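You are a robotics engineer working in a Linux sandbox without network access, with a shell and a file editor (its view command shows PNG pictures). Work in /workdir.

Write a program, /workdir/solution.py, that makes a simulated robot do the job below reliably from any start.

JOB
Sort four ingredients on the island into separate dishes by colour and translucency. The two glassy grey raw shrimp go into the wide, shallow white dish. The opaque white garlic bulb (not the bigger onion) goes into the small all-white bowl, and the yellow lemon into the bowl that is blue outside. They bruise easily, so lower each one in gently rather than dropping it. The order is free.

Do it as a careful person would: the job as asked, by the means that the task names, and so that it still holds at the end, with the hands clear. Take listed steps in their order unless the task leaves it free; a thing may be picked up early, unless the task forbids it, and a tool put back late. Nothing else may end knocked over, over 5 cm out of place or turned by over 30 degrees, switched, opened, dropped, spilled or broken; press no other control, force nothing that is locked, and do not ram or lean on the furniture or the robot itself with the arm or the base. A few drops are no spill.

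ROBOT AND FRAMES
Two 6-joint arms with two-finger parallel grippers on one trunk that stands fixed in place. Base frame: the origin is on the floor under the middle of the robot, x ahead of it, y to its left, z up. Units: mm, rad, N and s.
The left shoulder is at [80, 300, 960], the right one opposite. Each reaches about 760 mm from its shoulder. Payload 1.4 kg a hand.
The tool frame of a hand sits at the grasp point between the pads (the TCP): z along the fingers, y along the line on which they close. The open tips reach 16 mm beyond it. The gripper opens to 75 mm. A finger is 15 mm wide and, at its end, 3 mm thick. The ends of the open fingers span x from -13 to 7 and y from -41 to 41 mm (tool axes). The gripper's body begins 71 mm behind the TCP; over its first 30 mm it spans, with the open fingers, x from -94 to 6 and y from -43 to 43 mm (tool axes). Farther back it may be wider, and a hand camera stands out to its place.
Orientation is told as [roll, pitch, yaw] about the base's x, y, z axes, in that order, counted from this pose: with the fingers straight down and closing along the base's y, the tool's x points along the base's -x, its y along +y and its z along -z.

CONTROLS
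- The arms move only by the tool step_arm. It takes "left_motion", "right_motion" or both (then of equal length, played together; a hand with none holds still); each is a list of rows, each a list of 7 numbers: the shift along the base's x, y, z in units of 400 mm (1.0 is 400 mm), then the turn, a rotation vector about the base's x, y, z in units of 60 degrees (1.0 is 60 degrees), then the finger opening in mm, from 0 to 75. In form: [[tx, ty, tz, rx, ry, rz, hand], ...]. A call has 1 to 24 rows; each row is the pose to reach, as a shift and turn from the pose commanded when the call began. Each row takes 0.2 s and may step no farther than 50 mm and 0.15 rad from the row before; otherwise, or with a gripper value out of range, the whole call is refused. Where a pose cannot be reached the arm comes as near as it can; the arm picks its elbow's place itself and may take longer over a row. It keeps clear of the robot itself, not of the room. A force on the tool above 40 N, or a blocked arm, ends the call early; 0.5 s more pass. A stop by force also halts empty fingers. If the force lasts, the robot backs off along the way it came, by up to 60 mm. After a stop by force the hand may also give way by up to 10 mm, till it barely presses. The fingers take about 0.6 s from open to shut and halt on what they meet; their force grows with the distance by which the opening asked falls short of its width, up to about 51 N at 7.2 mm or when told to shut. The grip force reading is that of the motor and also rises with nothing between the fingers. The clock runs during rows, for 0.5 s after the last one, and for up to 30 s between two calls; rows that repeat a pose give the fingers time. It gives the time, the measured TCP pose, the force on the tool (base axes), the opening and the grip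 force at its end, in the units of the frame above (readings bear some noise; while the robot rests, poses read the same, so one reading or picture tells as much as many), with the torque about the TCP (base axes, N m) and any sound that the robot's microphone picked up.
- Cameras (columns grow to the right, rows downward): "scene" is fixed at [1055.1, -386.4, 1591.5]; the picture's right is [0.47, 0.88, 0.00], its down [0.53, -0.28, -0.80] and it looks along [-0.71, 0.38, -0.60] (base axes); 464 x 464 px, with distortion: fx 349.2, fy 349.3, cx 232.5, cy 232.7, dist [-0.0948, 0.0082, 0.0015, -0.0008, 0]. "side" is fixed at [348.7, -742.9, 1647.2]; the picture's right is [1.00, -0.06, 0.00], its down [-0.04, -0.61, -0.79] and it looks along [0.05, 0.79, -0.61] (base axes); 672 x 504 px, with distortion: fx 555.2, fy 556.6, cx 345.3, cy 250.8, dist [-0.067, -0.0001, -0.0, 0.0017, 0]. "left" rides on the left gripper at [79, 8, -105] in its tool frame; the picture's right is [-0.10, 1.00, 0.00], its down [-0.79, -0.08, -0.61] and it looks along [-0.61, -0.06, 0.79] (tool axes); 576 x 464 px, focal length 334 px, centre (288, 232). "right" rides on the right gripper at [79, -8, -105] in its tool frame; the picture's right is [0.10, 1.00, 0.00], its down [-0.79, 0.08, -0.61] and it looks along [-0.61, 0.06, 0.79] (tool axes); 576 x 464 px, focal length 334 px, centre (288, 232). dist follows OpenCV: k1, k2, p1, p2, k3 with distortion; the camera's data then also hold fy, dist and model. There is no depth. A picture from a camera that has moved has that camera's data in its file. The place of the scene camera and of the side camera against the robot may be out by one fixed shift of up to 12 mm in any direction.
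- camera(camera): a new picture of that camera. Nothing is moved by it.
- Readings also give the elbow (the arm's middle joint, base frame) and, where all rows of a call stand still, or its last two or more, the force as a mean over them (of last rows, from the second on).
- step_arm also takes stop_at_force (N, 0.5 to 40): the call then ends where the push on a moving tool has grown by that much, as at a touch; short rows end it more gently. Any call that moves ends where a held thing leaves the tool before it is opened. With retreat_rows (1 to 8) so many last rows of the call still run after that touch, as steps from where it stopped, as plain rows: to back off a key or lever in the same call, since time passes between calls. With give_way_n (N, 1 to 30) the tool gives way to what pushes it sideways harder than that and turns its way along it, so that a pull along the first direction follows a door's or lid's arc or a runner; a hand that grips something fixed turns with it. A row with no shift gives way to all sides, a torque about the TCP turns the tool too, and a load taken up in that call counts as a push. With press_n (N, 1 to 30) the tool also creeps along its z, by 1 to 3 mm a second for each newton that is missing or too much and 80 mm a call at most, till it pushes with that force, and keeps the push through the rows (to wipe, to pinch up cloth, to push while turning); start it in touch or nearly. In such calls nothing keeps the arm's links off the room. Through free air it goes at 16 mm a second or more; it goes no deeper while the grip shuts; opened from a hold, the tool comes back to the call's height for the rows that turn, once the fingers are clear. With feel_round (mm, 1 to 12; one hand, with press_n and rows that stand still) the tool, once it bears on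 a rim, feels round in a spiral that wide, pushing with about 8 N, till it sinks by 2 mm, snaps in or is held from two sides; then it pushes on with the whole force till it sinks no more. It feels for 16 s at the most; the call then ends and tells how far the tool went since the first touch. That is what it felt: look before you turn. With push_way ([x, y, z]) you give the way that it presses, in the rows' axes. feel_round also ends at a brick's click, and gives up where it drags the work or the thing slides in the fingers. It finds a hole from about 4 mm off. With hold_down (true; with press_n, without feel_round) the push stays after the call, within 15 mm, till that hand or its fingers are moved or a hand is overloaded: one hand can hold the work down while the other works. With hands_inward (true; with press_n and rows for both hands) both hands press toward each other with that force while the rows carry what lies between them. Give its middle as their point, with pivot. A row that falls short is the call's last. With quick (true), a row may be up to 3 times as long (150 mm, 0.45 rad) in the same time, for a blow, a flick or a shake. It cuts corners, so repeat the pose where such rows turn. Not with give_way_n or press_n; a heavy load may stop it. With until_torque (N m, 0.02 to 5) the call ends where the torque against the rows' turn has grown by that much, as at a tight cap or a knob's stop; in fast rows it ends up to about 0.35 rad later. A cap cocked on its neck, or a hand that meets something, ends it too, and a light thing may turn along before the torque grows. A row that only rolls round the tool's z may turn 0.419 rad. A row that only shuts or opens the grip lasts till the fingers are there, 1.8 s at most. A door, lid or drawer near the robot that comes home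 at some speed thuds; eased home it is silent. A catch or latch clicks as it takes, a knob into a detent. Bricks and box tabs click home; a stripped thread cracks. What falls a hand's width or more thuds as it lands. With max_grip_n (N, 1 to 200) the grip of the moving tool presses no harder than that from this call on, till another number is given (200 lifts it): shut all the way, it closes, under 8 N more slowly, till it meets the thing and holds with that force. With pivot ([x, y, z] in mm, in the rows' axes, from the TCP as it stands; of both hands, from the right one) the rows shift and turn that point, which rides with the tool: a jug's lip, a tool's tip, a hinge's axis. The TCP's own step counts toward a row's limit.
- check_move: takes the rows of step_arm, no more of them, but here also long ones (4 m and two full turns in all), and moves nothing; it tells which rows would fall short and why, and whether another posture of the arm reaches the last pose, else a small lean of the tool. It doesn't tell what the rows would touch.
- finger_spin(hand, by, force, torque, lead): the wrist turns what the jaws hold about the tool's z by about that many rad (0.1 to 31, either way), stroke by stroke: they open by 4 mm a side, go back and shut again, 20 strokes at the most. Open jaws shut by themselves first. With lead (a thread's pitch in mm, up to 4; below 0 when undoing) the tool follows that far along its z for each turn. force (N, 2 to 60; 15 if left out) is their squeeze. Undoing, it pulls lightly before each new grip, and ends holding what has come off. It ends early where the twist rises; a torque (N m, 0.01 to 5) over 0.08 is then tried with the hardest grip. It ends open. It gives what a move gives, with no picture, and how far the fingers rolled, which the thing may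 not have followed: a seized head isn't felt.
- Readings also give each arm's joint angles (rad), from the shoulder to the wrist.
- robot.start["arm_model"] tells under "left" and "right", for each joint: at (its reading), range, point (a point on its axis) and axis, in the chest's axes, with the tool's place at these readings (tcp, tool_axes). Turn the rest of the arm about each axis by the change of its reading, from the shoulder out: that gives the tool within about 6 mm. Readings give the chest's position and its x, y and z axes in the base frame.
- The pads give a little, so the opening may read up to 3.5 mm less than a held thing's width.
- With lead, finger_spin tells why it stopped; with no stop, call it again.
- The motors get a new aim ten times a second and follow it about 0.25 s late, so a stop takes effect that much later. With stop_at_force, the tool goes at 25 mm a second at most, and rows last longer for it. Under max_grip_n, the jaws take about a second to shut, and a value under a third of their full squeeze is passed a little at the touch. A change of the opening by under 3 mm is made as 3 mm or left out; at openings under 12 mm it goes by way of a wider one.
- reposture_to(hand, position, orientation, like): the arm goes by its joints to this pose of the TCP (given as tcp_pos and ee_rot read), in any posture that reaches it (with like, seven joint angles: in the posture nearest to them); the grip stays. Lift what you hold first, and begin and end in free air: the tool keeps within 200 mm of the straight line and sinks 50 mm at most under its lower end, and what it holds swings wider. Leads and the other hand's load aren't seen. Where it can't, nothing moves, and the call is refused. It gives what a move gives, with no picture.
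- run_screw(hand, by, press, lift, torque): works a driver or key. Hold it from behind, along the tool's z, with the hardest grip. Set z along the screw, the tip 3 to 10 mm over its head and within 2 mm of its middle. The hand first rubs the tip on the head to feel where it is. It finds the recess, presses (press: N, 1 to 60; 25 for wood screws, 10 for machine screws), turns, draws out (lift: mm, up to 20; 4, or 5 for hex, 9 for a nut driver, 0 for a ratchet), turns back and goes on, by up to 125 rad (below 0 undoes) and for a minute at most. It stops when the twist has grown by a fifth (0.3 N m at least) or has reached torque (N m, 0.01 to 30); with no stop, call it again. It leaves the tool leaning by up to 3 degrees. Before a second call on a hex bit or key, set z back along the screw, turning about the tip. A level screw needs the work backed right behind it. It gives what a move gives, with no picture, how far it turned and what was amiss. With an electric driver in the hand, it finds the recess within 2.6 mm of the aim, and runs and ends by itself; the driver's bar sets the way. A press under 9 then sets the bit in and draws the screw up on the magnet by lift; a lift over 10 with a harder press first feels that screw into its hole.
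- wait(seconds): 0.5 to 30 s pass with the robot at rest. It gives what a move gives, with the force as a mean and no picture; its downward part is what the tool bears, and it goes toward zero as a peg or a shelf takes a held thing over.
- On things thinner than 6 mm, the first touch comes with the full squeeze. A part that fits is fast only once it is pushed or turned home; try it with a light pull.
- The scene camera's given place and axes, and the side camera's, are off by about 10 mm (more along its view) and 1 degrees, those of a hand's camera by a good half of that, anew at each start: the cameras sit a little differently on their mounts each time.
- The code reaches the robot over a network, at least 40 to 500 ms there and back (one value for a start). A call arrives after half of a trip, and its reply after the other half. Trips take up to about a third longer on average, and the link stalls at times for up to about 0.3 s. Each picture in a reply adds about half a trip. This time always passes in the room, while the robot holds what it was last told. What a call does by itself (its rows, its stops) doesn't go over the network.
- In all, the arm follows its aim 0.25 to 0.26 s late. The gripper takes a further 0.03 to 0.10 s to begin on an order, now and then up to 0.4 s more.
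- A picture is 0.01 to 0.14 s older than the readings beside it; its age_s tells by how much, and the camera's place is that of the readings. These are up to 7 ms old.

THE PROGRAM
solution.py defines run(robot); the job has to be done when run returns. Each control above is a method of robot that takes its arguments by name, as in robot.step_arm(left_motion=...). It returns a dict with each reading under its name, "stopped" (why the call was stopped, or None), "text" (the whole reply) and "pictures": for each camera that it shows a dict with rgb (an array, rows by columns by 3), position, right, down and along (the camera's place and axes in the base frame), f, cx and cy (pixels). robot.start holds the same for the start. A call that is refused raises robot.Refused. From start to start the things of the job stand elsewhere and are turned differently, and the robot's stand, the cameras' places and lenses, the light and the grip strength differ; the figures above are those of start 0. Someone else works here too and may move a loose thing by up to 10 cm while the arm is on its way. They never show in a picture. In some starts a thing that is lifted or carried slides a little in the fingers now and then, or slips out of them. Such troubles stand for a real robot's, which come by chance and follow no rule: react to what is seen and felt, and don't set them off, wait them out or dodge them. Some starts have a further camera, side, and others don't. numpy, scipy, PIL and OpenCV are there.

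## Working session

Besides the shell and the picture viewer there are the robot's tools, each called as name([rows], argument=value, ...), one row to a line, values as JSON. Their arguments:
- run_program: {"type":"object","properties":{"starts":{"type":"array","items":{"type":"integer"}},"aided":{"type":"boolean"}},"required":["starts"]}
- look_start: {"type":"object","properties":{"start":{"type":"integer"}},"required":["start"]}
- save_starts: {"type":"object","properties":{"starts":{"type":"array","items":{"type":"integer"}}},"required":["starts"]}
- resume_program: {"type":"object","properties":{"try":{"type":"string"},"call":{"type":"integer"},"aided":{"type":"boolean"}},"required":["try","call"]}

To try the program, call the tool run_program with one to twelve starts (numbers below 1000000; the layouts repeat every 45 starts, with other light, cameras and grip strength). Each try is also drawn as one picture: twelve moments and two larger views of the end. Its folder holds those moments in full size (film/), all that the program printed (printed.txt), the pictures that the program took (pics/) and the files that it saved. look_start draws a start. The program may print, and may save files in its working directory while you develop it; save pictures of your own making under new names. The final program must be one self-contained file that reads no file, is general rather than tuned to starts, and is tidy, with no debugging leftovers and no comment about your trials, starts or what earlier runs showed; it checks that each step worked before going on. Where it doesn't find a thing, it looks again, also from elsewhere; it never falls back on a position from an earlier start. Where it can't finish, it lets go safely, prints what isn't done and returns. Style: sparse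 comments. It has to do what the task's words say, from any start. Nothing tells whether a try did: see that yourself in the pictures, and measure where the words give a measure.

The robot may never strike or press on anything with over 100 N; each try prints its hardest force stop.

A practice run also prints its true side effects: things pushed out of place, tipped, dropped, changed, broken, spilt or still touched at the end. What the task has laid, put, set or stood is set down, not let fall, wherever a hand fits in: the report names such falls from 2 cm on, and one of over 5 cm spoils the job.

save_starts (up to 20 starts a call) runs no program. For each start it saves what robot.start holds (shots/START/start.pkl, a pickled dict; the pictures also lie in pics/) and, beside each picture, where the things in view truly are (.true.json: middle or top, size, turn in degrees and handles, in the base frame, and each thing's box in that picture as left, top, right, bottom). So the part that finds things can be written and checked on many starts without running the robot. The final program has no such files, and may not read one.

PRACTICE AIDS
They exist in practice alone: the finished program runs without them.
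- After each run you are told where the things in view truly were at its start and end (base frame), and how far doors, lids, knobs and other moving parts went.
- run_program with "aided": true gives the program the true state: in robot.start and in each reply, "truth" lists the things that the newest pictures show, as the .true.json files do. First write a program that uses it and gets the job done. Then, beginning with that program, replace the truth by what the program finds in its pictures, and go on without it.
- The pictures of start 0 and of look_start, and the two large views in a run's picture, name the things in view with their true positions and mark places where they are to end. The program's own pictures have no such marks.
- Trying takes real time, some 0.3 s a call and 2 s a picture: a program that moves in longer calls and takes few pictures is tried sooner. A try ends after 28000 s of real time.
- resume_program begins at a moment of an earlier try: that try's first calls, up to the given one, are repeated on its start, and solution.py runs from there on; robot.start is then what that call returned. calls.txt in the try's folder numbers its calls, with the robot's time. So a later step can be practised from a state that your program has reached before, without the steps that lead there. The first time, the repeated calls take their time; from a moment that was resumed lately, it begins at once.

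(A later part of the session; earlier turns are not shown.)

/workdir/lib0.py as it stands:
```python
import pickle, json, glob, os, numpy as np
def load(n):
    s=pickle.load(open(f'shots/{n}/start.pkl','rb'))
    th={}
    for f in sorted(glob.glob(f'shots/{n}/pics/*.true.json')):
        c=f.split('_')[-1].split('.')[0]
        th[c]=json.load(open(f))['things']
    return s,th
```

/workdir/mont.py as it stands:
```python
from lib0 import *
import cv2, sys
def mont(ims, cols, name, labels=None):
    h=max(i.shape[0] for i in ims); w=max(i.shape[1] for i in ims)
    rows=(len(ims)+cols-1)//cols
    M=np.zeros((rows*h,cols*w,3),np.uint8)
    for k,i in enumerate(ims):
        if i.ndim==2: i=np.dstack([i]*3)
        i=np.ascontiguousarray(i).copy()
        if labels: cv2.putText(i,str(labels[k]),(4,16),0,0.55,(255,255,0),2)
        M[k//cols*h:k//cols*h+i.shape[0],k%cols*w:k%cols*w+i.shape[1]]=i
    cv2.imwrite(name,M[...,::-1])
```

View /workdir/view/plan0.png

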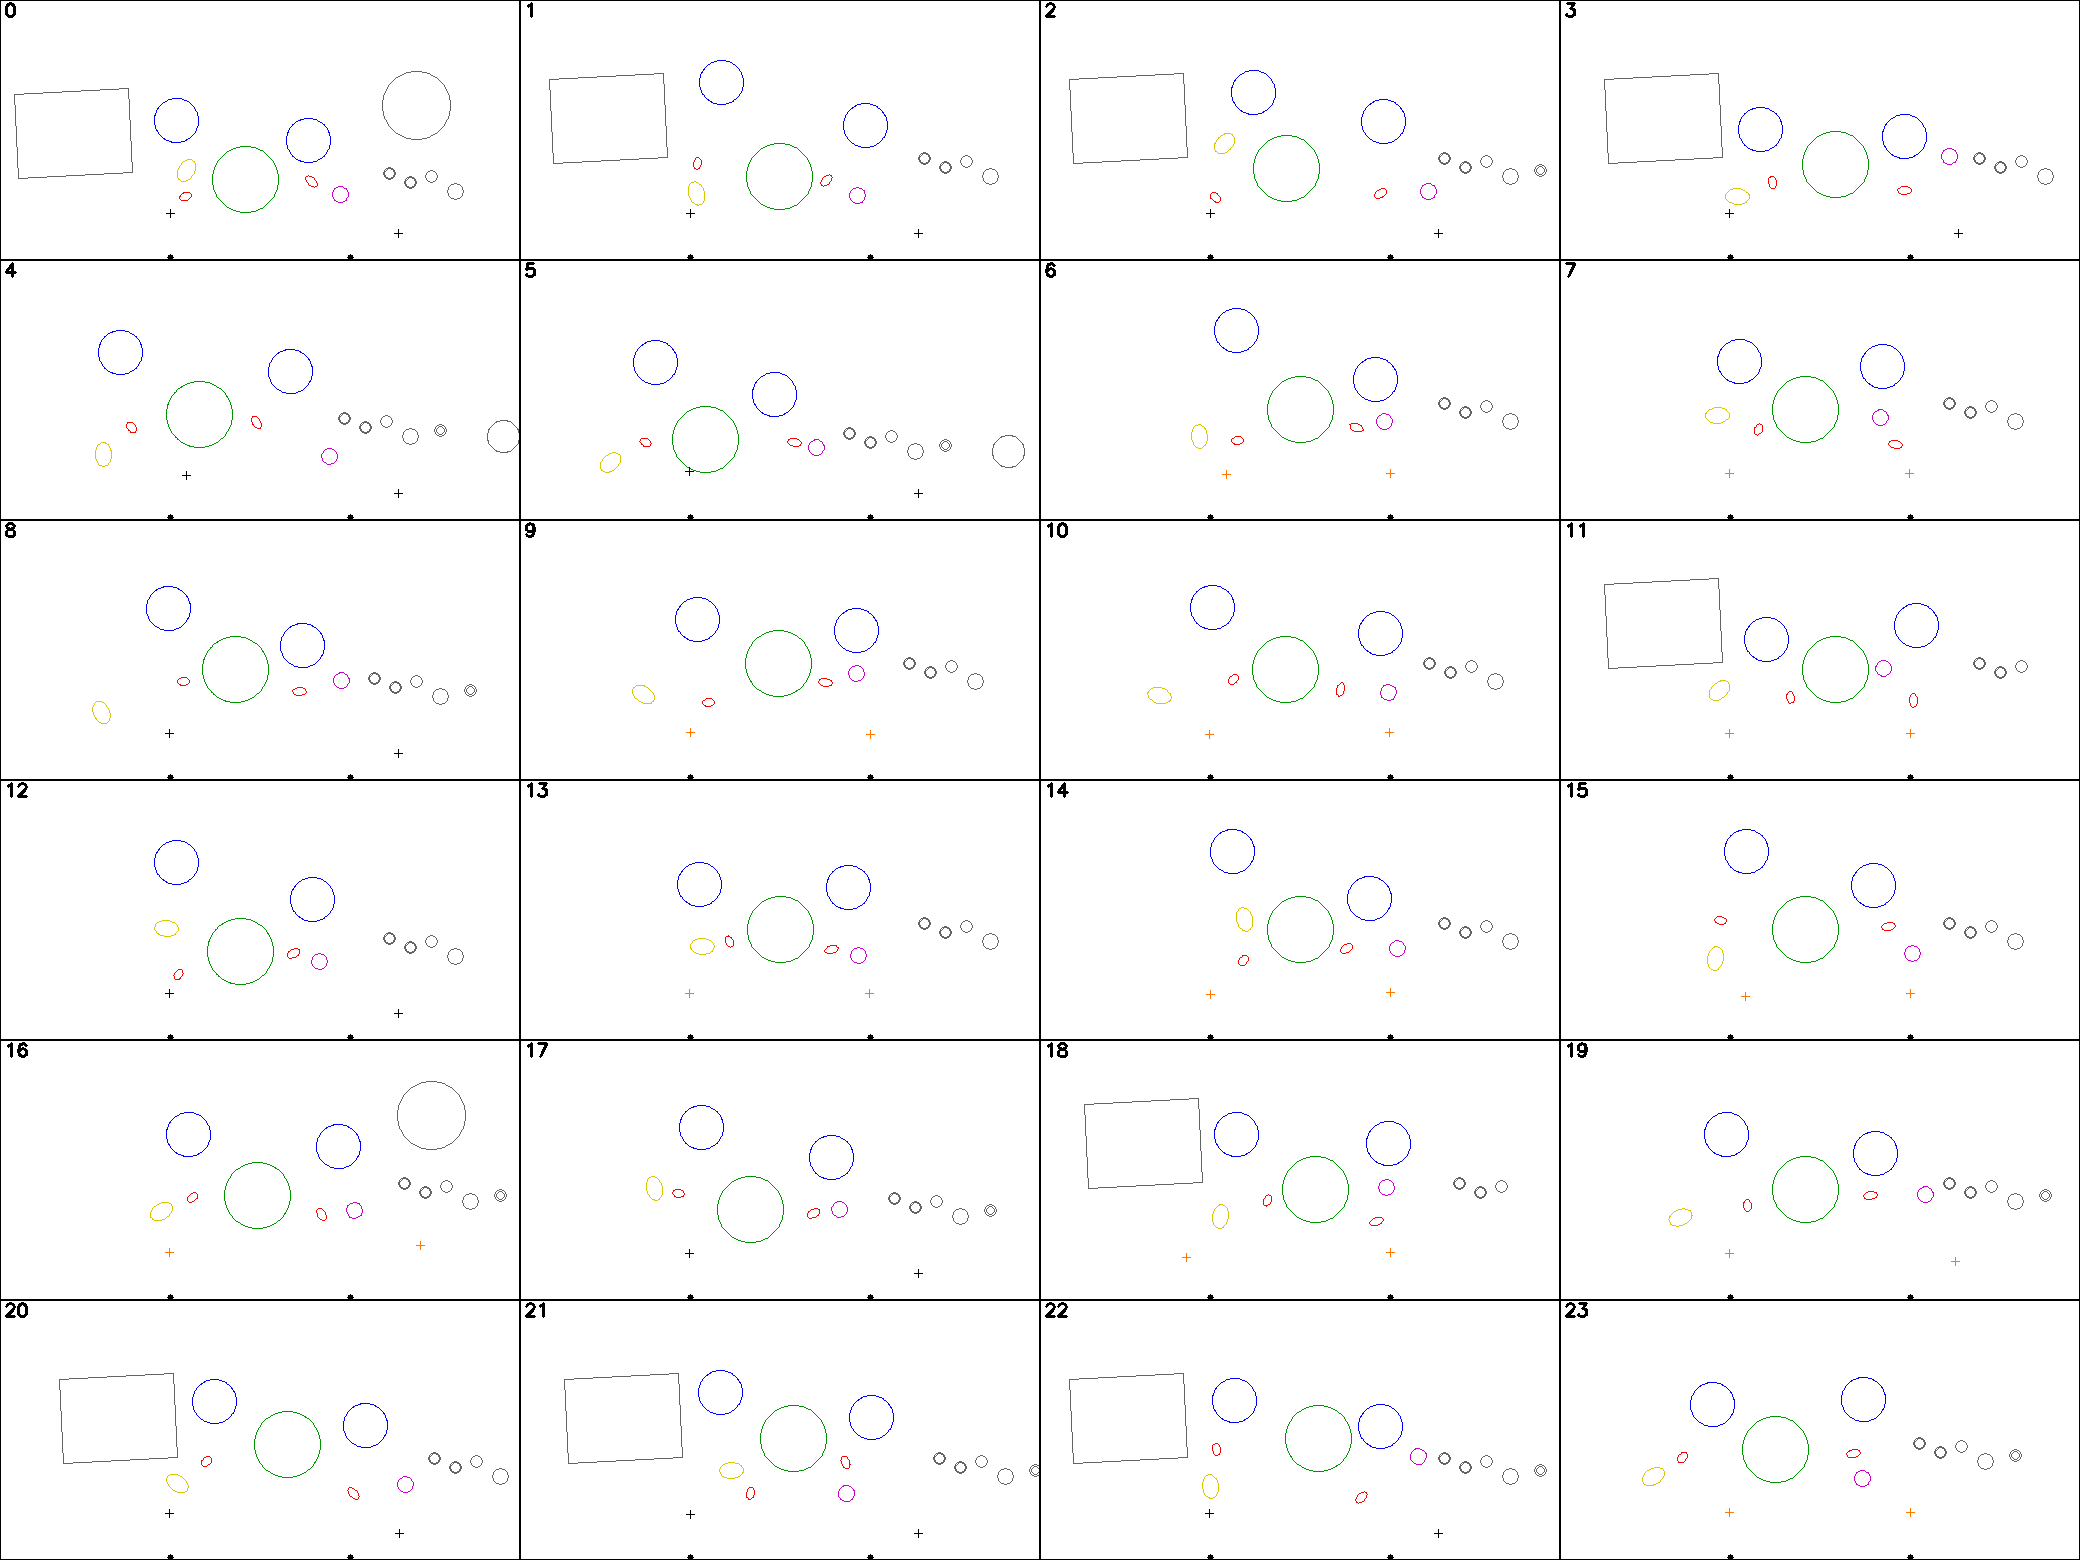

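```bash
cd /workdir; cat > crops.py <<'E'
from mont import *
import sys
for name,cams,out,N in (('peeled shrimp',('left','right'),'shrimp_hand',40),('garlic bulb',('left','right'),'garlic_hand',20),('peeled shrimp',('scene',),'shrimp_scene',60)):
    ims=[];lab=[]
    for n in range(60):
        if n==51: continue
        s,th=load(n)
        for c in cams:
            for t in th.get(c,[]):
                if t['name']==name and 'box' in t:
                    l,u,r,b=t['box']; cx,cy=(l+r)/2,(u+b)/2; R=max(r-l,b-u)*0.9+4
                    im=s['pictures'][c]['rgb']
                    if not(0<cx<im.shape[1] and 0<cy<im.shape[0]): continue
                    k=140/(2*R)
                    ims.append(cv2.warpAffine(im,np.float32([[k,0,70-k*cx],[0,k,70-k*cy]]),(140,140),flags=cv2.INTER_CUBIC)); lab.append(n)
    mont(ims[:N],10,f'view/{out}.png',lab)
a=[cv2.imread(f'view/{o}.png') for o in ('shrimp_hand','garlic_hand','shrimp_scene')]
cv2.imwrite('view/crops.png',np.vstack(a))
E
python3 crops.py
```

```text
(no output)
```

View /workdir/view/crops.png

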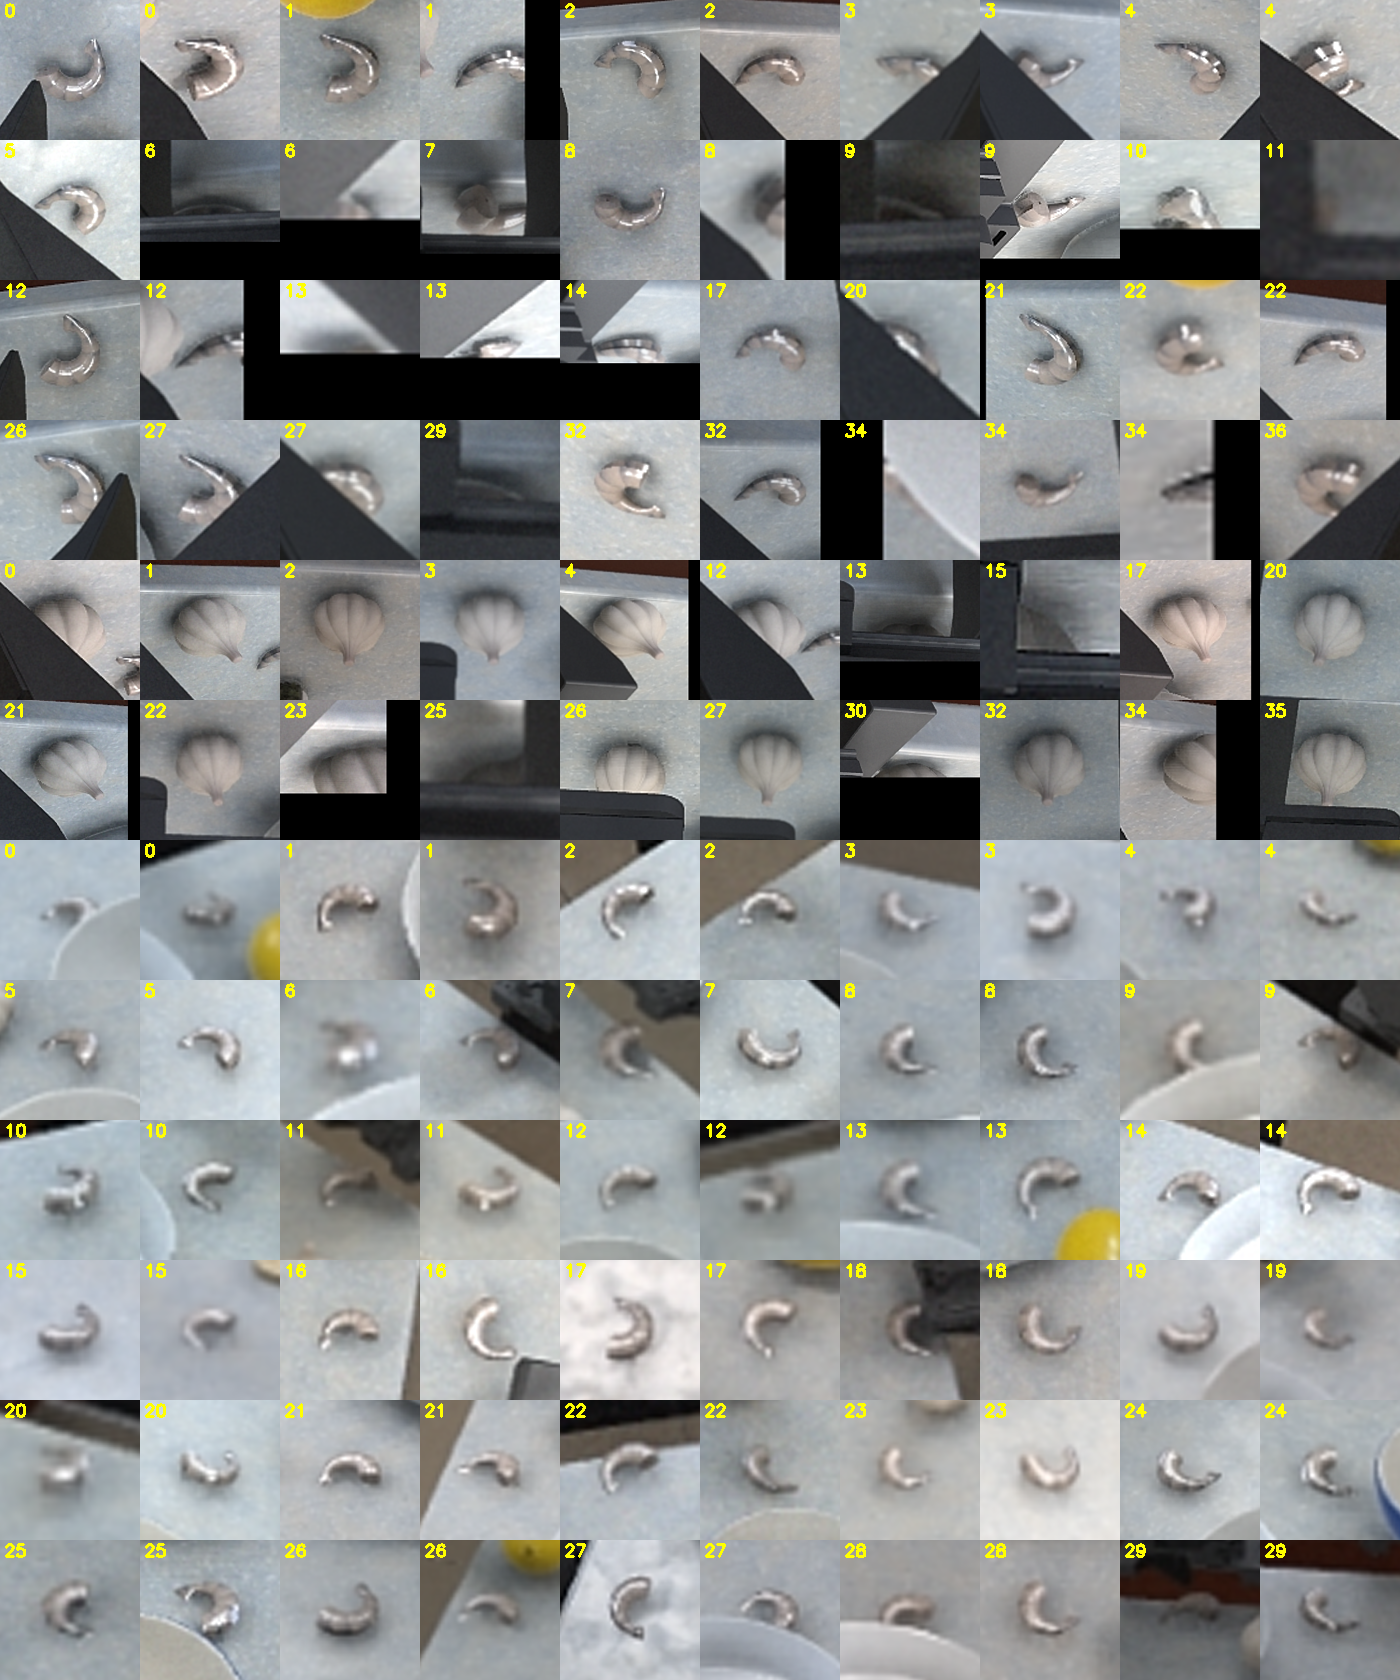

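```bash
cd /workdir; cat > kin.py <<'E'
import numpy as np
from scipy.spatial.transform import Rotation as Rot
DOWN = np.diag([-1.0, 1.0, -1.0])
def rpy2R(r): return Rot.from_euler('xyz', r).as_matrix() @ DOWN
def R2rpy(R): return Rot.from_matrix(R @ DOWN).as_euler('xyz')
def rv(v): return Rot.from_rotvec(v).as_matrix()
def tovec(R): return Rot.from_matrix(R).as_rotvec()
def ori(yaw, pitch, roll=0.0):
    return rv([0,0,yaw]) @ rv([0,-pitch,0]) @ DOWN @ rv([0,0,roll])
class Kin:
    def __init__(s, start, hand):
        m = start['arm_model'][hand]
        s.idx=[0,1,3,4,5,6]
        s.q0=np.array(m['at'])[s.idx]; s.rng=np.array(m['range'])[s.idx]
        c=np.array(start['chest position'])
        s.pt=np.array(m['point'])[s.idx]+c; s.ax=np.array(m['axis'])[s.idx]; s.ax/=np.linalg.norm(s.ax,axis=1)[:,None]
        s.p0=np.array(m['tcp'])+c; s.R0=Rot.from_matrix(np.array(m['tool_axes']).T).as_matrix()
    def fk(s,q,jac=False):
        R=np.eye(3); t=np.zeros(3); A=[];P=[]
        for i in range(6):
            A.append(R@s.ax[i]); P.append(R@s.pt[i]+t)
            Ri=rv(s.ax[i]*(q[i]-s.q0[i]))
            t=t+R@(s.pt[i]-Ri@s.pt[i]); R=R@Ri
        p=R@s.p0+t
        if jac:
            A=np.array(A);P=np.array(P)
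            return p,R@s.R0,np.vstack([np.cross(A,p-P).T,A.T]),P
        return p,R@s.R0
    def ik(s,p,R,q=None,n=60):
        q=np.array(s.q0 if q is None else q,float)
        W=np.array([1,1,1,200,200,200.])
        for _ in range(n):
            pp,RR,J,_P=s.fk(q,True)
            e=np.r_[p-pp,tovec(R@RR.T)]*W
            if np.linalg.norm(e)<0.2: break
            J=J*W[:,None]
            d=np.linalg.solve(J.T@J+100*np.eye(6),J.T@e)
            d*=min(1,0.3/max(1e-9,abs(d).max()))
            q=np.clip(q+d,s.rng[:,0],s.rng[:,1])
        return q,np.linalg.norm(e)
E
python3 -c "
from kin import *; from lib0 import *
s,th=load(0)
k=Kin(s,'left')
print(k.fk(k.q0), rpy2R(s['left_ee_rot']))
for z in (920,960,1000,1050,1100,1150,1200,1250,1300):
    row=[]
    for pit in (0,10,20,30,40,50,60,70):
        ok=[x for x in range(150,850,10) if k.ik(np.array([x,300,z]),ori(0,np.radians(pit)))[1]<1]
        row.append((min(ok),max(ok)) if ok else None)
    print(z,row)
"
cat > solution.py <<'E'
import os, sys, pickle, time
import numpy as np
print(os.getcwd(), os.path.exists('/workdir/kin.py'), sys.version)
from scipy.spatial.transform import Rotation as Rot
DOWN = np.diag([-1.0, 1.0, -1.0])
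def rpy2R(r): return Rot.from_euler('xyz', r).as_matrix() @ DOWN
def rv(v): return Rot.from_rotvec(v).as_matrix()
def tovec(R): return Rot.from_matrix(R).as_rotvec()
def ori(yaw, pitch, roll=0.0):
    return rv([0,0,yaw]) @ rv([0,-pitch,0]) @ DOWN @ rv([0,0,roll])
def run(robot):
    st=dict(robot.start); log=[]
    def move(goals, grip=75):
        d={h:(np.array(p)-st[h+'_tcp_pos'], tovec(R@rpy2R(st[h+'_ee_rot']).T)) for h,(p,R) in goals.items()}
        n=int(max(max(np.linalg.norm(a)/30,np.linalg.norm(b)/0.1) for a,b in d.values()))+1
        n=min(n,24)
        t=time.time()
        r=robot.step_arm(**{h+'_motion':[list(a*(i+1)/n/400)+list(b*(i+1)/n/np.radians(60))+[grip] for i in range(n)] for h,(a,b) in d.items()})
        st.update(r); log.append(r)
        print('t',round(time.time()-t,2), r['clock'], list(r.get('pictures',{})), r['stopped'])
        for h,(p,R) in goals.items(): print('  ',h,'err',np.round(np.array(r[h+'_tcp_pos'])-p,1),np.round(np.degrees(tovec(rpy2R(r[h+'_ee_rot'])@R.T)),1), r[h+'_ft_force'])
        return r
    D=np.radians
    r=move({h:(np.array(st[h+'_tcp_pos'][:2]+[1060]),ori(0,D(5))) for h in ('left','right')})
    print(r['text']); print(r.keys())
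    r=move({'left':([290,300,1130],ori(0,D(20))),'right':([290,-300,1130],ori(0,D(20)))})
    r=move({'left':([290,300,1130],ori(0,D(20))),'right':([290,-300,1130],ori(0,D(20)))})
    for c in ('left','right','scene'):
        t=time.time(); r=robot.camera(camera=c); log.append(r); print(c,time.time()-t, r.keys())
    print(r['text'])
    r=move({'left':([400,250,1100],ori(D(-10),D(15))),'right':([400,-250,1100],ori(D(10),D(15)))},0)
    for c in ('left','right'):
        r=robot.camera(camera=c); log.append(r)
    print(robot.check_move(left_motion=[[1.5,0,0,0,0,0,75]])['text'])
    pickle.dump(log,open('log.pkl','wb'))
E
```

```text
(array([ 306.3,  299.4, 1032.1]), array([[-0.99992826,  0.01149227,  0.00337749],
       [ 0.01150835,  0.99992235,  0.00478086],
       [-0.00332229,  0.00481939, -0.99998287]])) [[-0.99992     0.01197956  0.00405965]
 [ 0.01199962  0.99991574  0.00495162]
 [-0.00399999  0.00499994 -0.9999795 ]]
920 [(150, 500), (150, 550), (150, 590), (150, 640), (150, 680), (190, 730), (230, 760), (270, 800)]
960 [(150, 460), (150, 520), (150, 570), (150, 620), (150, 670), (150, 710), (210, 750), (260, 790)]
1000 [(160, 410), (150, 490), (150, 550), (150, 600), (150, 650), (150, 700), (170, 740), (230, 780)]
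1050 [None, (210, 420), (160, 500), (150, 560), (150, 620), (150, 670), (150, 720), (180, 760)]
1100 [None, None, (250, 420), (180, 520), (150, 570), (150, 630), (150, 680), (150, 730)]
1150 [None, None, None, (280, 420), (190, 520), (150, 580), (150, 640), (150, 700)]
1200 [None, None, None, None, (290, 420), (190, 520), (150, 590), (150, 650)]
1250 [None, None, None, None, None, (290, 410), (190, 520), (150, 600)]
1300 [None, None, None, None, None, None, (300, 390), (180, 520)]
```

run_program(starts=[0], aided=true)

```text
start 0: the program ran to its end; ended at 4 s after 10 calls; force stops 0; side effects: none; picture: runs/004_start0/film.png
truly, at the start (base frame, mm): garlic bulb middle [369.0, -267.0, 936.0], turned 74.0 degrees; cereal bowl middle [550.0, -160.0, 944.0], turned 90.0 degrees; lemon middle [450.0, 244.0, 938.0], turned -31.0 degrees; cereal bowl middle [615.0, 278.0, 944.0], turned 3.0 degrees; peeled shrimp middle [413.0, -172.0, 916.0], turned 48.0 degrees; shrimp dish middle [420.0, 50.0, 932.0], turned 180.0 degrees; peeled shrimp middle [361.0, 250.0, 916.0], turned -67.0 degrees; lid middle [410.0, -500.0, 1004.0], turned 90.0 degrees; paprika jar middle [410.0, -500.0, 960.0], turned 90.0 degrees; lid middle [440.0, -430.0, 1004.0], turned 90.0 degrees; oregano jar middle [440.0, -430.0, 960.0], turned 90.0 degrees; salt shaker middle [430.0, -570.0, 954.0], turned 90.0 degrees; pepper mill middle [380.0, -650.0, 1000.0], turned 90.0 degrees; bamboo chopping board middle [571.0, 622.0, 915.0], turned 93.0 degrees; glass lid middle [665.0, -520.0, 949.0], turned 115.0 degrees
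truly, at the end (base frame, mm): garlic bulb middle [369.0, -267.0, 936.0], turned 74.0 degrees; cereal bowl middle [550.0, -160.0, 944.0], turned 90.0 degrees; lemon middle [450.0, 244.0, 938.0], turned -31.0 degrees; cereal bowl middle [615.0, 278.0, 944.0], turned 3.0 degrees; peeled shrimp middle [413.0, -172.0, 916.0], turned 48.0 degrees; shrimp dish middle [420.0, 50.0, 932.0], turned 180.0 degrees; peeled shrimp middle [361.0, 250.0, 916.0], turned -67.0 degrees; lid middle [440.0, -430.0, 1004.0], turned 90.0 degrees; lid middle [410.0, -500.0, 1004.0], turned 90.0 degrees; oregano jar middle [440.0, -430.0, 960.0], turned 90.0 degrees; paprika jar middle [410.0, -500.0, 960.0], turned 90.0 degrees; salt shaker middle [430.0, -570.0, 954.0], turned 90.0 degrees; pepper mill middle [380.0, -650.0, 1000.0], turned 90.0 degrees; glass lid middle [665.0, -520.0, 949.0], turned 115.0 degrees; bamboo chopping board middle [571.0, 622.0, 915.0], turned 93.0 degrees
torque: [0.02, 0.01, 0.05]
left_finger_gap: 75.0
left_grasp_force: 0.0
left_joint angles: [0.005, 0.073, 0.0, 1.517, 1.527, 1.576, 0.0]
left_elbow: [99.1, 299.8, 1223.0]
left hand out of reach, approached as far as the arm can: row 1 (row 1: joint 4 at its end (1 is at the shoulder); short by 19.0 mm and 0.052 rad)
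right_tcp_pos: [238.3, -461.6, 1035.6]
right_ee_rot: [0.002, -0.018, -0.009]
right_ft_force: [1.0, 0.3, -2.7]
right_wrist_torque: [-0.03, -0.04, -0.05]
right_finger_gap: 75.0
right_grasp_force: 0.2
right_joint angles: [-0.637, 0.021, 0.0, 1.58, 1.529, 1.559, -0.627]
right_elbow: [80.0, -315.0, 1224.0]
right hand out of reach, approached as far as the arm can: row 1 (row 1: joint 4 at its end (1 is at the shoulder); short by 20.0 mm and 0.052 rad)
left joints allow a turn about the tool's z of: [2.094, -2.094]
right joints allow a turn about the tool's z of: [2.618, -1.047]
chest position: [0.0, -0.1, 959.7]
chest axes: [[1.0, 0.0, 0.0], [0.0, 1.0, 0.0], [0.0, 0.0, 1.0]]
dict_keys(['stopped', 'text', 'clock', 'left_tcp_pos', 'left_ee_rot', 'left_ft_force', 'left_wrist_torque', 'left_finger_gap', 'left_grasp_force', 'left_joint angles', 'left_elbow', 'left hand out of reach, approached as far as the arm can', 'right_tcp_pos', 'right_ee_rot', 'right_ft_force', 'right_wrist_torque', 'right_finger_gap', 'right_grasp_force', 'right_joint angles', 'right_elbow', 'right hand out of reach, approached as far as the arm can', "left joints allow a turn about the tool's z of", "right joints allow a turn about the tool's z of", 'chest position', 'chest axes', 'truth', 'pictures'])
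t 0.5 1.6 [] None
   left err [ 14.3  -0.5 -79.8] [ 0.3 15.7 -0.2] [2.8, -0.3, 0.9]
   right err [ -47.1 -148.7  -83.2] [-0.6 15.8 -0.5] [-1.1, 0.5, -0.8]
t 0.5 2.4 [] None
   left err [ 14.2  -0.8 -79.3] [ 0.3 15.5 -0.3] [1.7, -0.3, -0.4]
   right err [ -43.6 -140.3  -80.7] [-0.6 14.9 -0.4] [3.0, -2.0, 3.0]
left 0.5795700550079346 dict_keys(['stopped', 'text', 'taken', 'truth', 'pictures'])
right 0.5052380561828613 dict_keys(['stopped', 'text', 'taken', 'truth', 'pictures'])
scene 0.48951196670532227 dict_keys(['stopped', 'text', 'taken', 'truth', 'pictures'])
taken
t 0.88 4.0 [] None
   left err [-65.6  35.1 -33.4] [0.7 6.1 6.8] [-0.1, 0.1, -0.3]
   right err [ -88.8 -103.4  -30.9] [-0.5  5.1 -5.8] [-5.3, -0.8, -5.1]
left hand would fall short: row 1 (row 1: joint 4 at its end (1 is at the shoulder); short by 580.0 mm and 0.0 rad; no clear posture reaches the last pose from here)
```

```bash
cd /workdir; ls runs runs/004_start0 runs/004_start0/*/; head -30 runs/004_start0/printed.txt | cut -c1-300; cat runs/004_start0/calls.txt | cut -c1-200; python3 -c "
import pickle
L=pickle.load(open('runs/004_start0/log.pkl','rb'))
print(L[4]['truth']); print({k:v for k,v in L[4]['pictures']['left'].items() if k!='rgb'} if 'left' in L[4]['pictures'] else L[4]['pictures'].keys())
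"
```

```text
runs:
004_start0

runs/004_start0:
calls.txt
film
film.png
log.pkl
pics
printed.txt
solution.py

runs/004_start0/film/:
00_0s.png
01_0s.png
02_0s.png
03_3s.png
04_3s.png
05_3s.png
06_3s.png
07_3s.png
08_3s.png
09_4s.png
10_4s.png
11_4s.png

runs/004_start0/pics/:
000_left.json
000_left.png
000_right.json
000_right.png
000_scene.json
000_scene.png
000_side.json
000_side.png
004_left.json
004_left.png
005_right.json
005_right.png
006_scene.json
006_scene.png
008_left.json
008_left.png
009_right.json
009_right.png
/workdir/runs/004_start0 True 3.13.15 (main, Aug  5 2026, 12:25:43) [GCC 15.3.0]
t 0.52 0.8 [] None
   left err [  0.7  -0.1 -22.6] [ 0.3  3.6 -0.3] [3.5, -1.2, 1.0]
   right err [  0.8   0.  -24.4] [ 0.1  4.  -0.5] [1.0, 0.3, -2.7]
clock: 0.8
left_tcp_pos: [307.2, 299.3, 1037.4]
left_ee_rot: [0.005, -0.025, -0.005]
left_ft_force: [3.5, -1.2, 1.0]
left_wrist_torque: [0.02, 0.01, 0.05]
left_finger_gap: 75.0
left_grasp_force: 0.0
left_joint angles: [0.005, 0.073, 0.0, 1.517, 1.527, 1.576, 0.0]
left_elbow: [99.1, 299.8, 1223.0]
left hand out of reach, approached as far as the arm can: row 1 (row 1: joint 4 at its end (1 is at the shoulder); short by 19.0 mm and 0.052 rad)
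right_tcp_pos: [238.3, -461.6, 1035.6]
right_ee_rot: [0.002, -0.018, -0.009]
right_ft_force: [1.0, 0.3, -2.7]
right_wrist_torque: [-0.03, -0.04, -0.05]
right_finger_gap: 75.0
right_grasp_force: 0.2
right_joint angles: [-0.637, 0.021, 0.0, 1.58, 1.529, 1.559, -0.627]
right_elbow: [80.0, -315.0, 1224.0]
right hand out of reach, approached as far as the arm can: row 1 (row 1: joint 4 at its end (1 is at the shoulder); short by 20.0 mm and 0.052 rad)
left joints allow a turn about the tool's z of: [2.094, -2.094]
right joints allow a turn about the tool's z of: [2.618, -1.047]
chest position: [0.0, -0.1, 959.7]
chest axes: [[1.0, 0.0, 0.0], [0.0, 1.0, 0.0], [0.0, 0.0, 1.0]]
dict_keys(['stopped', 'text', 'clock', 'left_tcp_pos', 'left_ee_rot', 'left_ft_force', 'left_wrist_torque', 'left_finger_gap', 'left_grasp_force', 'left_joint angles', 'left_elbow', 'left hand out of reach, approached as far as the arm can', 'right_tcp_pos', 'right_ee_rot', 'right_ft_force', 'right_
t 0.5 1.6 [] None
   left err [ 14.3  -0.5 -79.8] [ 0.3 15.7 -0.2] [2.8, -0.3, 0.9]
1 0.8 s step_arm
2 1.6 s step_arm
3 2.4 s step_arm
4 2.4 s camera
5 2.5 s camera
6 2.6 s camera
7 4.0 s step_arm
8 4.1 s camera
9 4.2 s camera
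10 4.3 s check_move
[{'name': 'garlic bulb', 'centre': [369.0, -267.0, 936.0], 'size': [56.0, 56.0, 51.0], 'yaw': 74.0, 'tilt': 0, 'foot_top_z': [910.0, 961.0]}, {'name': 'cereal bowl', 'centre': [550.0, -160.0, 944.0], 'size': [150.0, 148.0, 68.0], 'yaw': 90.0, 'tilt': 0, 'foot_top_z': [910.0, 978.0]}, {'name': 'lemon', 'centre': [450.0, 244.0, 938.0], 'size': [84.0, 58.0, 57.0], 'yaw': -31.0, 'tilt': 0, 'foot_top_z': [910.0, 967.0]}, {'name': 'cereal bowl', 'centre': [615.0, 278.0, 944.0], 'size': [150.0, 148.0, 68.0], 'yaw': 3.0, 'tilt': 0, 'foot_top_z': [910.0, 978.0]}, {'name': 'peeled shrimp', 'centre': [413.0, -172.0, 916.0], 'size': [48.0, 31.0, 13.0], 'yaw': 48.0, 'tilt': 4, 'foot_top_z': [907.0, 924.0]}, {'name': 'shrimp dish', 'centre': [420.0, 50.0, 932.0], 'size': [224.0, 224.0, 43.0], 'yaw': 180.0, 'tilt': 0, 'foot_top_z': [910.0, 953.0]}, {'name': 'peeled shrimp', 'centre': [361.0, 250.0, 916.0], 'size': [46.0, 31.0, 13.0], 'yaw': -67.0, 'tilt': 4, 'foot_top_z': [907.0, 924.0]}, {'name': 'lid', 'centre': [410.0, -500.0, 1004.0], 'size': [39.0, 39.0, 18.0], 'yaw': 90.0, 'tilt': 0, 'foot_top_z': [995.0, 1013.0]}, {'name': 'paprika jar', 'centre': [410.0, -500.0, 960.0], 'size': [43.0, 43.0, 100.0], 'yaw': 90.0, 'tilt': 0, 'foot_top_z': [910.0, 1010.0]}, {'name': 'lid', 'centre': [440.0, -430.0, 1004.0], 'size': [39.0, 39.0, 18.0], 'yaw': 90.0, 'tilt': 0, 'foot_top_z': [995.0, 1013.0]}, {'name': 'oregano jar', 'centre': [440.0, -430.0, 960.0], 'size': [43.0, 43.0, 100.0], 'yaw': 90.0, 'tilt': 0, 'foot_top_z': [910.0, 1010.0]}, {'name': 'salt shaker', 'centre': [430.0, -570.0, 954.0], 'size': [42.0, 42.0, 88.0], 'yaw': 90.0, 'tilt': 0, 'foot_top_z': [910.0, 998.0]}, {'name': 'pepper mill', 'centre': [380.0, -650.0, 1000.0], 'size': [56.0, 56.0, 180.0], 'yaw':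 90.0, 'tilt': 0, 'foot_top_z': [910.0, 1090.0]}, {'name': 'bamboo chopping board', 'centre': [571.0, 622.0, 915.0], 'size': [380.0, 280.0, 11.0], 'yaw': 93.0, 'tilt': 0, 'foot_top_z': [910.0, 921.0]}, {'name': 'glass lid', 'centre': [665.0, -520.0, 949.0], 'size': [230.0, 230.0, 78.0], 'yaw': 115.0, 'tilt': 0, 'foot_top_z': [910.0, 988.0], 'handles': [[665.0, -520.0, 980.0]]}]
dict_keys(['right'])
```

```bash
cd /workdir; cat > mot.py <<'E'
from kin import *
import pickle, time
D=np.radians
class Bot:
    def __init__(s,robot):
        s.r=robot; s.st=dict(robot.start); s.k={h:Kin(robot.start,h) for h in ('left','right')}
        s.cmd={h:s.pose(h) for h in s.k}; s.grip={h:75 for h in s.k}; s.log=[]; s.pics=[]
    def pose(s,h): return np.array(s.st[h+'_tcp_pos']), rpy2R(s.st[h+'_ee_rot'])
    def q(s,h): return np.array(s.st[h+'_joint angles'])[[0,1,3,4,5,6]]
    def rows(s,h,poses):
        p0,R0=s.cmd[h]
        return [list((p-p0)/400)+list(tovec(R@R0.T)/D(60))+[s.grip[h]] for p,R in poses]
    def play(s,paths,verbose=True,**kw):
        n=max(len(v) for v in paths.values())
        paths={h:v+[v[-1]]*(n-len(v)) for h,v in paths.items()}
        for i in range(0,n,24):
            r=s.r.step_arm(**{h+'_motion':s.rows(h,v[i:i+24]) for h,v in paths.items()},**kw)
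            s.st.update(r); r.pop('truth',None)
            for h,v in paths.items():
                s.cmd[h]=v[i:i+24][-1]
                p,R=s.pose(h)
                if verbose: print(h[0],round(r['clock'],1),np.round(s.cmd[h][0]),'err',np.round(p-s.cmd[h][0],1),np.round(np.degrees(tovec(R@s.cmd[h][1].T)),1),'F',r[h+'_ft_force'],'gap',r[h+'_finger_gap'],r[h+'_grasp_force'], r['stopped'] or '', [v for k,v in r.items() if k.startswith(h+' hand')])
            s.log.append((dict(s.cmd),r))
        return r
    def jpath(s,h,p,R,step=30):
        k=s.k[h]
        qa,_=k.ik(*s.cmd[h],s.q(h)); qb,e=k.ik(np.array(p,float),R,qa)
        if e>1: print('unreachable',h,p,e)
        for n in range(1,100):
            P=[s.cmd[h]]+[k.fk(qa+(qb-qa)*(i+1)/n) for i in range(n)]
            if all(np.linalg.norm(a[0]-b[0])<step and np.linalg.norm(tovec(a[1]@b[1].T))<0.12 for a,b in zip(P,P[1:])): break
        return P[1:]
    def lpath(s,h,p,R,step=25):
        p0,R0=s.cmd[h]; d=np.array(p)-p0; w=tovec(R@R0.T)
        n=int(max(np.linalg.norm(d)/step,np.linalg.norm(w)/0.1))+1
        return [(p0+d*(i+1)/n, rv(w*(i+1)/n)@R0) for i in range(n)]
    def go(s,goals,**kw): return s.play({h:s.jpath(h,*g) for h,g in goals.items()},**kw)
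    def line(s,goals,step=25,**kw): return s.play({h:s.lpath(h,*g,step) for h,g in goals.items()},**kw)
    def look(s,c,tag=''):
        r=s.r.camera(camera=c); p=dict(r['pictures'][c]); p['cam']=c; p['tag']=tag; p['truth']=r.get('truth')
        if c in s.k: p['pose']=s.pose(c); p['q']=s.q(c); p['gap']=s.st[c+'_finger_gap']
        s.pics.append(p); return p
    def save(s):
        pickle.dump(dict(start=s.r.start,log=s.log,pics=s.pics),open('log.pkl','wb'))
E
cat > solution.py <<'E'
import sys; sys.path.insert(0,'/workdir')
from mot import *
def run(robot):
    b=Bot(robot); H=('left','right'); sg={'left':1,'right':-1}
    b.line({h:(b.cmd[h][0]*[1,1,0]+[0,0,1025],ori(0,D(8))) for h in H})
    def polar(h,r,a,z,pit,roll=0):
        a=D(a)*sg[h]
        return np.array([60+r*np.cos(a),300*sg[h]+r*np.sin(a),z]),ori(a,D(pit),D(roll)*sg[h])
    for (r,a,z,pit,roll) in [(230,0,1080,22,0),(230,0,1080,22,0),(260,-25,1080,22,0),(260,-45,1080,22,0),(370,-35,1090,22,0),(370,-10,1090,22,0),(350,-10,1140,35,0),(350,-20,1140,35,60),(350,-20,1140,35,-60),(350,-20,1030,10,-60),(350,-20,1030,10,60),(350,-20,1030,10,0),(480,-20,1040,25,0),(580,-15,1060,45,0),(230,0,1080,22,0)]:
        b.go({h:polar(h,r,a,z,pit,roll) for h in H})
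        for h in H: b.look(h)
    b.look('scene')
    b.save()
E
```

```text
(no output)
```

run_program(starts=[0], aided=true)

```text
start 0: the program ran to its end; ended at 36 s after 47 calls; force stops 0; side effects: none; picture: runs/005_start0/film.png
truly, at the start (base frame, mm): garlic bulb middle [369.0, -267.0, 936.0], turned 74.0 degrees; cereal bowl middle [550.0, -160.0, 944.0], turned 90.0 degrees; lemon middle [450.0, 244.0, 938.0], turned -31.0 degrees; cereal bowl middle [615.0, 278.0, 944.0], turned 3.0 degrees; peeled shrimp middle [413.0, -172.0, 916.0], turned 48.0 degrees; shrimp dish middle [420.0, 50.0, 932.0], turned 180.0 degrees; peeled shrimp middle [361.0, 250.0, 916.0], turned -67.0 degrees; lid middle [410.0, -500.0, 1004.0], turned 90.0 degrees; paprika jar middle [410.0, -500.0, 960.0], turned 90.0 degrees; lid middle [440.0, -430.0, 1004.0], turned 90.0 degrees; oregano jar middle [440.0, -430.0, 960.0], turned 90.0 degrees; salt shaker middle [430.0, -570.0, 954.0], turned 90.0 degrees; pepper mill middle [380.0, -650.0, 1000.0], turned 90.0 degrees; bamboo chopping board middle [571.0, 622.0, 915.0], turned 93.0 degrees; glass lid middle [665.0, -520.0, 949.0], turned 115.0 degrees
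truly, at the end (base frame, mm): garlic bulb middle [369.0, -267.0, 936.0], turned 74.0 degrees; cereal bowl middle [550.0, -160.0, 944.0], turned 90.0 degrees; lemon middle [450.0, 244.0, 938.0], turned -31.0 degrees; cereal bowl middle [615.0, 278.0, 944.0], turned 3.0 degrees; peeled shrimp middle [413.0, -172.0, 916.0], turned 48.0 degrees; shrimp dish middle [420.0, 50.0, 932.0], turned 180.0 degrees; peeled shrimp middle [361.0, 250.0, 916.0], turned -67.0 degrees; lid middle [440.0, -430.0, 1004.0], turned 90.0 degrees; oregano jar middle [440.0, -430.0, 960.0], turned 90.0 degrees; lid middle [410.0, -500.0, 1004.0], turned 90.0 degrees; paprika jar middle [410.0, -500.0, 960.0], turned 90.0 degrees; salt shaker middle [430.0, -570.0, 954.0], turned 90.0 degrees; pepper mill middle [380.0, -650.0, 1000.0], turned 90.0 degrees
truly, parts that move: heat dial turns from 0 (shut) to 180 (open) degrees: 0 at the start, 0 to 0 on the way, 0 at the end; kitchen timer's dial turns from 0 (shut) to 355 (open) degrees: 0 at the start, 0 to 0 on the way, 0 at the end
, 3.0] gap 75.0 0.0  []
r 7.2 [ 244. -116. 1080.] err [-0.1 -2.1 -1.7] [ 0.   0.3 -0.3] F [0.6, -0.4, -0.2] gap 75.0 0.1  []
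l 9.0 [ 363.   88. 1090.] err [-1.6  2.1  0.3] [ 0.1 -0.3  0.1] F [-7.0, 4.5, -7.8] gap 75.0 0.0  []
r 9.0 [ 363.  -88. 1090.] err [-3.4 -0.7  0.8] [-0.2  0.   0.1] F [2.1, 1.6, 1.9] gap 75.0 0.0  []
l 11.0 [ 424.  236. 1090.] err [-1.1 -0.9  0.2] [ 0.2 -0.  -0.2] F [-1.5, -1.2, -2.1] gap 75.0 0.1  []
r 11.0 [ 424. -236. 1090.] err [-0.4  0.4 -2.1] [0.1 0.3 0. ] F [3.5, 1.4, 1.2] gap 75.0 0.0  []
l 12.3 [ 405.  239. 1140.] err [-0.3 -0.3 -3.2] [ 0.   0.6 -0.1] F [5.0, -1.0, 5.7] gap 75.0 0.0  []
r 12.3 [ 405. -239. 1140.] err [-0.1  0.2  0.1] [0.1 0.3 0.2] F [2.5, -0.1, 2.6] gap 75.0 0.0  []
l 15.1 [ 389.  180. 1140.] err [ 0.2  0.5 -1.6] [-0.1  0.7  0.4] F [2.2, 0.7, 0.8] gap 75.0 0.1  []
r 15.1 [ 389. -180. 1140.] err [-0.2 -0.1 -1.8] [ 0.1  0.6 -0.2] F [3.8, 2.2, 4.0] gap 75.0 0.1  []
l 19.5 [ 389.  180. 1140.] err [ 0.5 -0.7 -1.7] [ 0.2  0.1 -0.2] F [1.6, -0.1, -0.1] gap 75.0 0.1  []
r 19.5 [ 389. -180. 1140.] err [ 0.5  0.8 -1.9] [-0.3  0.1  0.2] F [-1.5, 0.5, -3.0] gap 75.0 0.0  []
l 21.1 [ 389.  180. 1030.] err [0.4 0.1 4.7] [-0.7 -0.9 -0.1] F [-6.1, 2.0, -2.4] gap 75.0 0.1  []
r 21.1 [ 389. -180. 1030.] err [ 2.1 -1.2  3.9] [ 0.2 -1.  -0.2] F [0.3, 0.5, 1.4] gap 75.0 0.0  []
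l 25.6 [ 389.  180. 1030.] err [-1.   1.2  1.1] [-0.4  0.1  0.8] F [-4.7, 2.0, -3.3] gap 75.0 0.0  []
r 25.6 [ 389. -180. 1030.] err [-1.  -1.2  1. ] [ 0.3  0.2 -0.6] F [-7.0, -3.4, -6.1] gap 75.0 0.0  []
l 28.2 [ 389.  180. 1030.] err [-2.2 -0.5  1.4] [ 0.  -0.5 -0.4] F [-5.3, 1.8, -4.7] gap 75.0 0.0  []
r 28.2 [ 389. -180. 1030.] err [-1.2  0.1  0.3] [-0.3 -0.1  0.3] F [-5.7, -1.7, -4.1] gap 75.0 0.0  []
l 30.2 [ 511.  136. 1040.] err [-1.3 -0.6  3.3] [-0.  -0.3 -0.2] F [-5.6, 1.5, -4.2] gap 75.0 0.0  []
r 30.2 [ 511. -136. 1040.] err [-2.   0.3  2.9] [ 0.2 -0.1  0.2] F [5.6, 2.3, 4.5] gap 75.0 0.1  []
unreachable left [ 620.23697925  149.88495384 1060.        ] 1.01316469879171
unreachable right [ 620.23697925 -149.88495384 1060.        ] 1.0415695019074256
l 31.8 [ 620.  150. 1060.] err [-1.9 -1.2  1. ] [-0.   0.1 -0.3] F [-2.6, 0.7, -0.4] gap 75.0 0.1  []
r 31.8 [ 620. -150. 1060.] err [-2.6 -0.3  3.5] [ 0.1 -0.1  0.2] F [-3.0, -0.8, 0.3] gap 75.0 0.1  []
l 35.4 [ 290.  300. 1080.] err [ 3.7 -0.5  1.5] [-0.1 -0.2 -0.3] F [1.9, -1.0, 3.6] gap 75.0 0.0  []
r 35.4 [ 290. -300. 1080.] err [3.3 1.9 0.9] [ 0.  -0.6  0.5] F [3.3, 0.8, 3.9] gap 75.0 0.2  []
```

```bash
cd /workdir; cat > viz.py <<'E'
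from mont import *
from kin import *
class Cam:
    def __init__(s,p):
        s.p=np.array(p['position'],float); s.R=Rot.from_matrix(np.array([p['right'],p['down'],p['along']]).T).as_matrix()
        s.f=p['f']; s.fy=p.get('fy',p['f']); s.c=np.array([p['cx'],p['cy']]); s.d=np.array(p.get('dist',np.zeros(5)),float)
    def proj(s,X):
        Y=(np.asarray(X,float)-s.p)@s.R; z=np.maximum(Y[...,2],1e-3); x=Y[...,0]/z;y=Y[...,1]/z
        r2=np.minimum(x*x+y*y,3); k1,k2,p1,p2,k3=s.d; k=1+k1*r2+k2*r2*r2
        return np.stack([(x*k+2*p1*x*y+p2*(r2+2*x*x))*s.f+s.c[0],(y*k+p1*(r2+2*y*y)+2*p2*x*y)*s.fy+s.c[1]],-1)
def circ(c,r,z,n=60):
    a=np.linspace(0,2*np.pi,n,endpoint=False); return np.c_[c[0]+r*np.cos(a),c[1]+r*np.sin(a),np.full(n,z)]
def overlay(p,things,cam=None):
    im=p['rgb'].copy(); cam=cam or Cam(p)
    for t in things:
        c=t['centre']
        if t['name'] in('cereal bowl','shrimp dish'): P=circ(c,t['size'][0]/2,t['foot_top_z'][1])
        elif t['name'] in ('lemon','garlic bulb','peeled shrimp','lid'): P=np.array([c])
        else: continue
        for u in cam.proj(P):
            if abs(u).max()<2000: cv2.circle(im,(int(u[0]),int(u[1])),1 if len(P)>1 else 3,(255,0,0),-1)
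    return im
E
python3 -c "
from viz import *
L=pickle.load(open('runs/005_start0/log.pkl','rb'))
T=L['start']['truth']
P=L['pics']
idx=[0,1,4,5,6,7,8,9,12,13,14,15]
mont([overlay(P[i],T) for i in idx],4,'view/a.png',idx)
"
```

```text
(no output)
```

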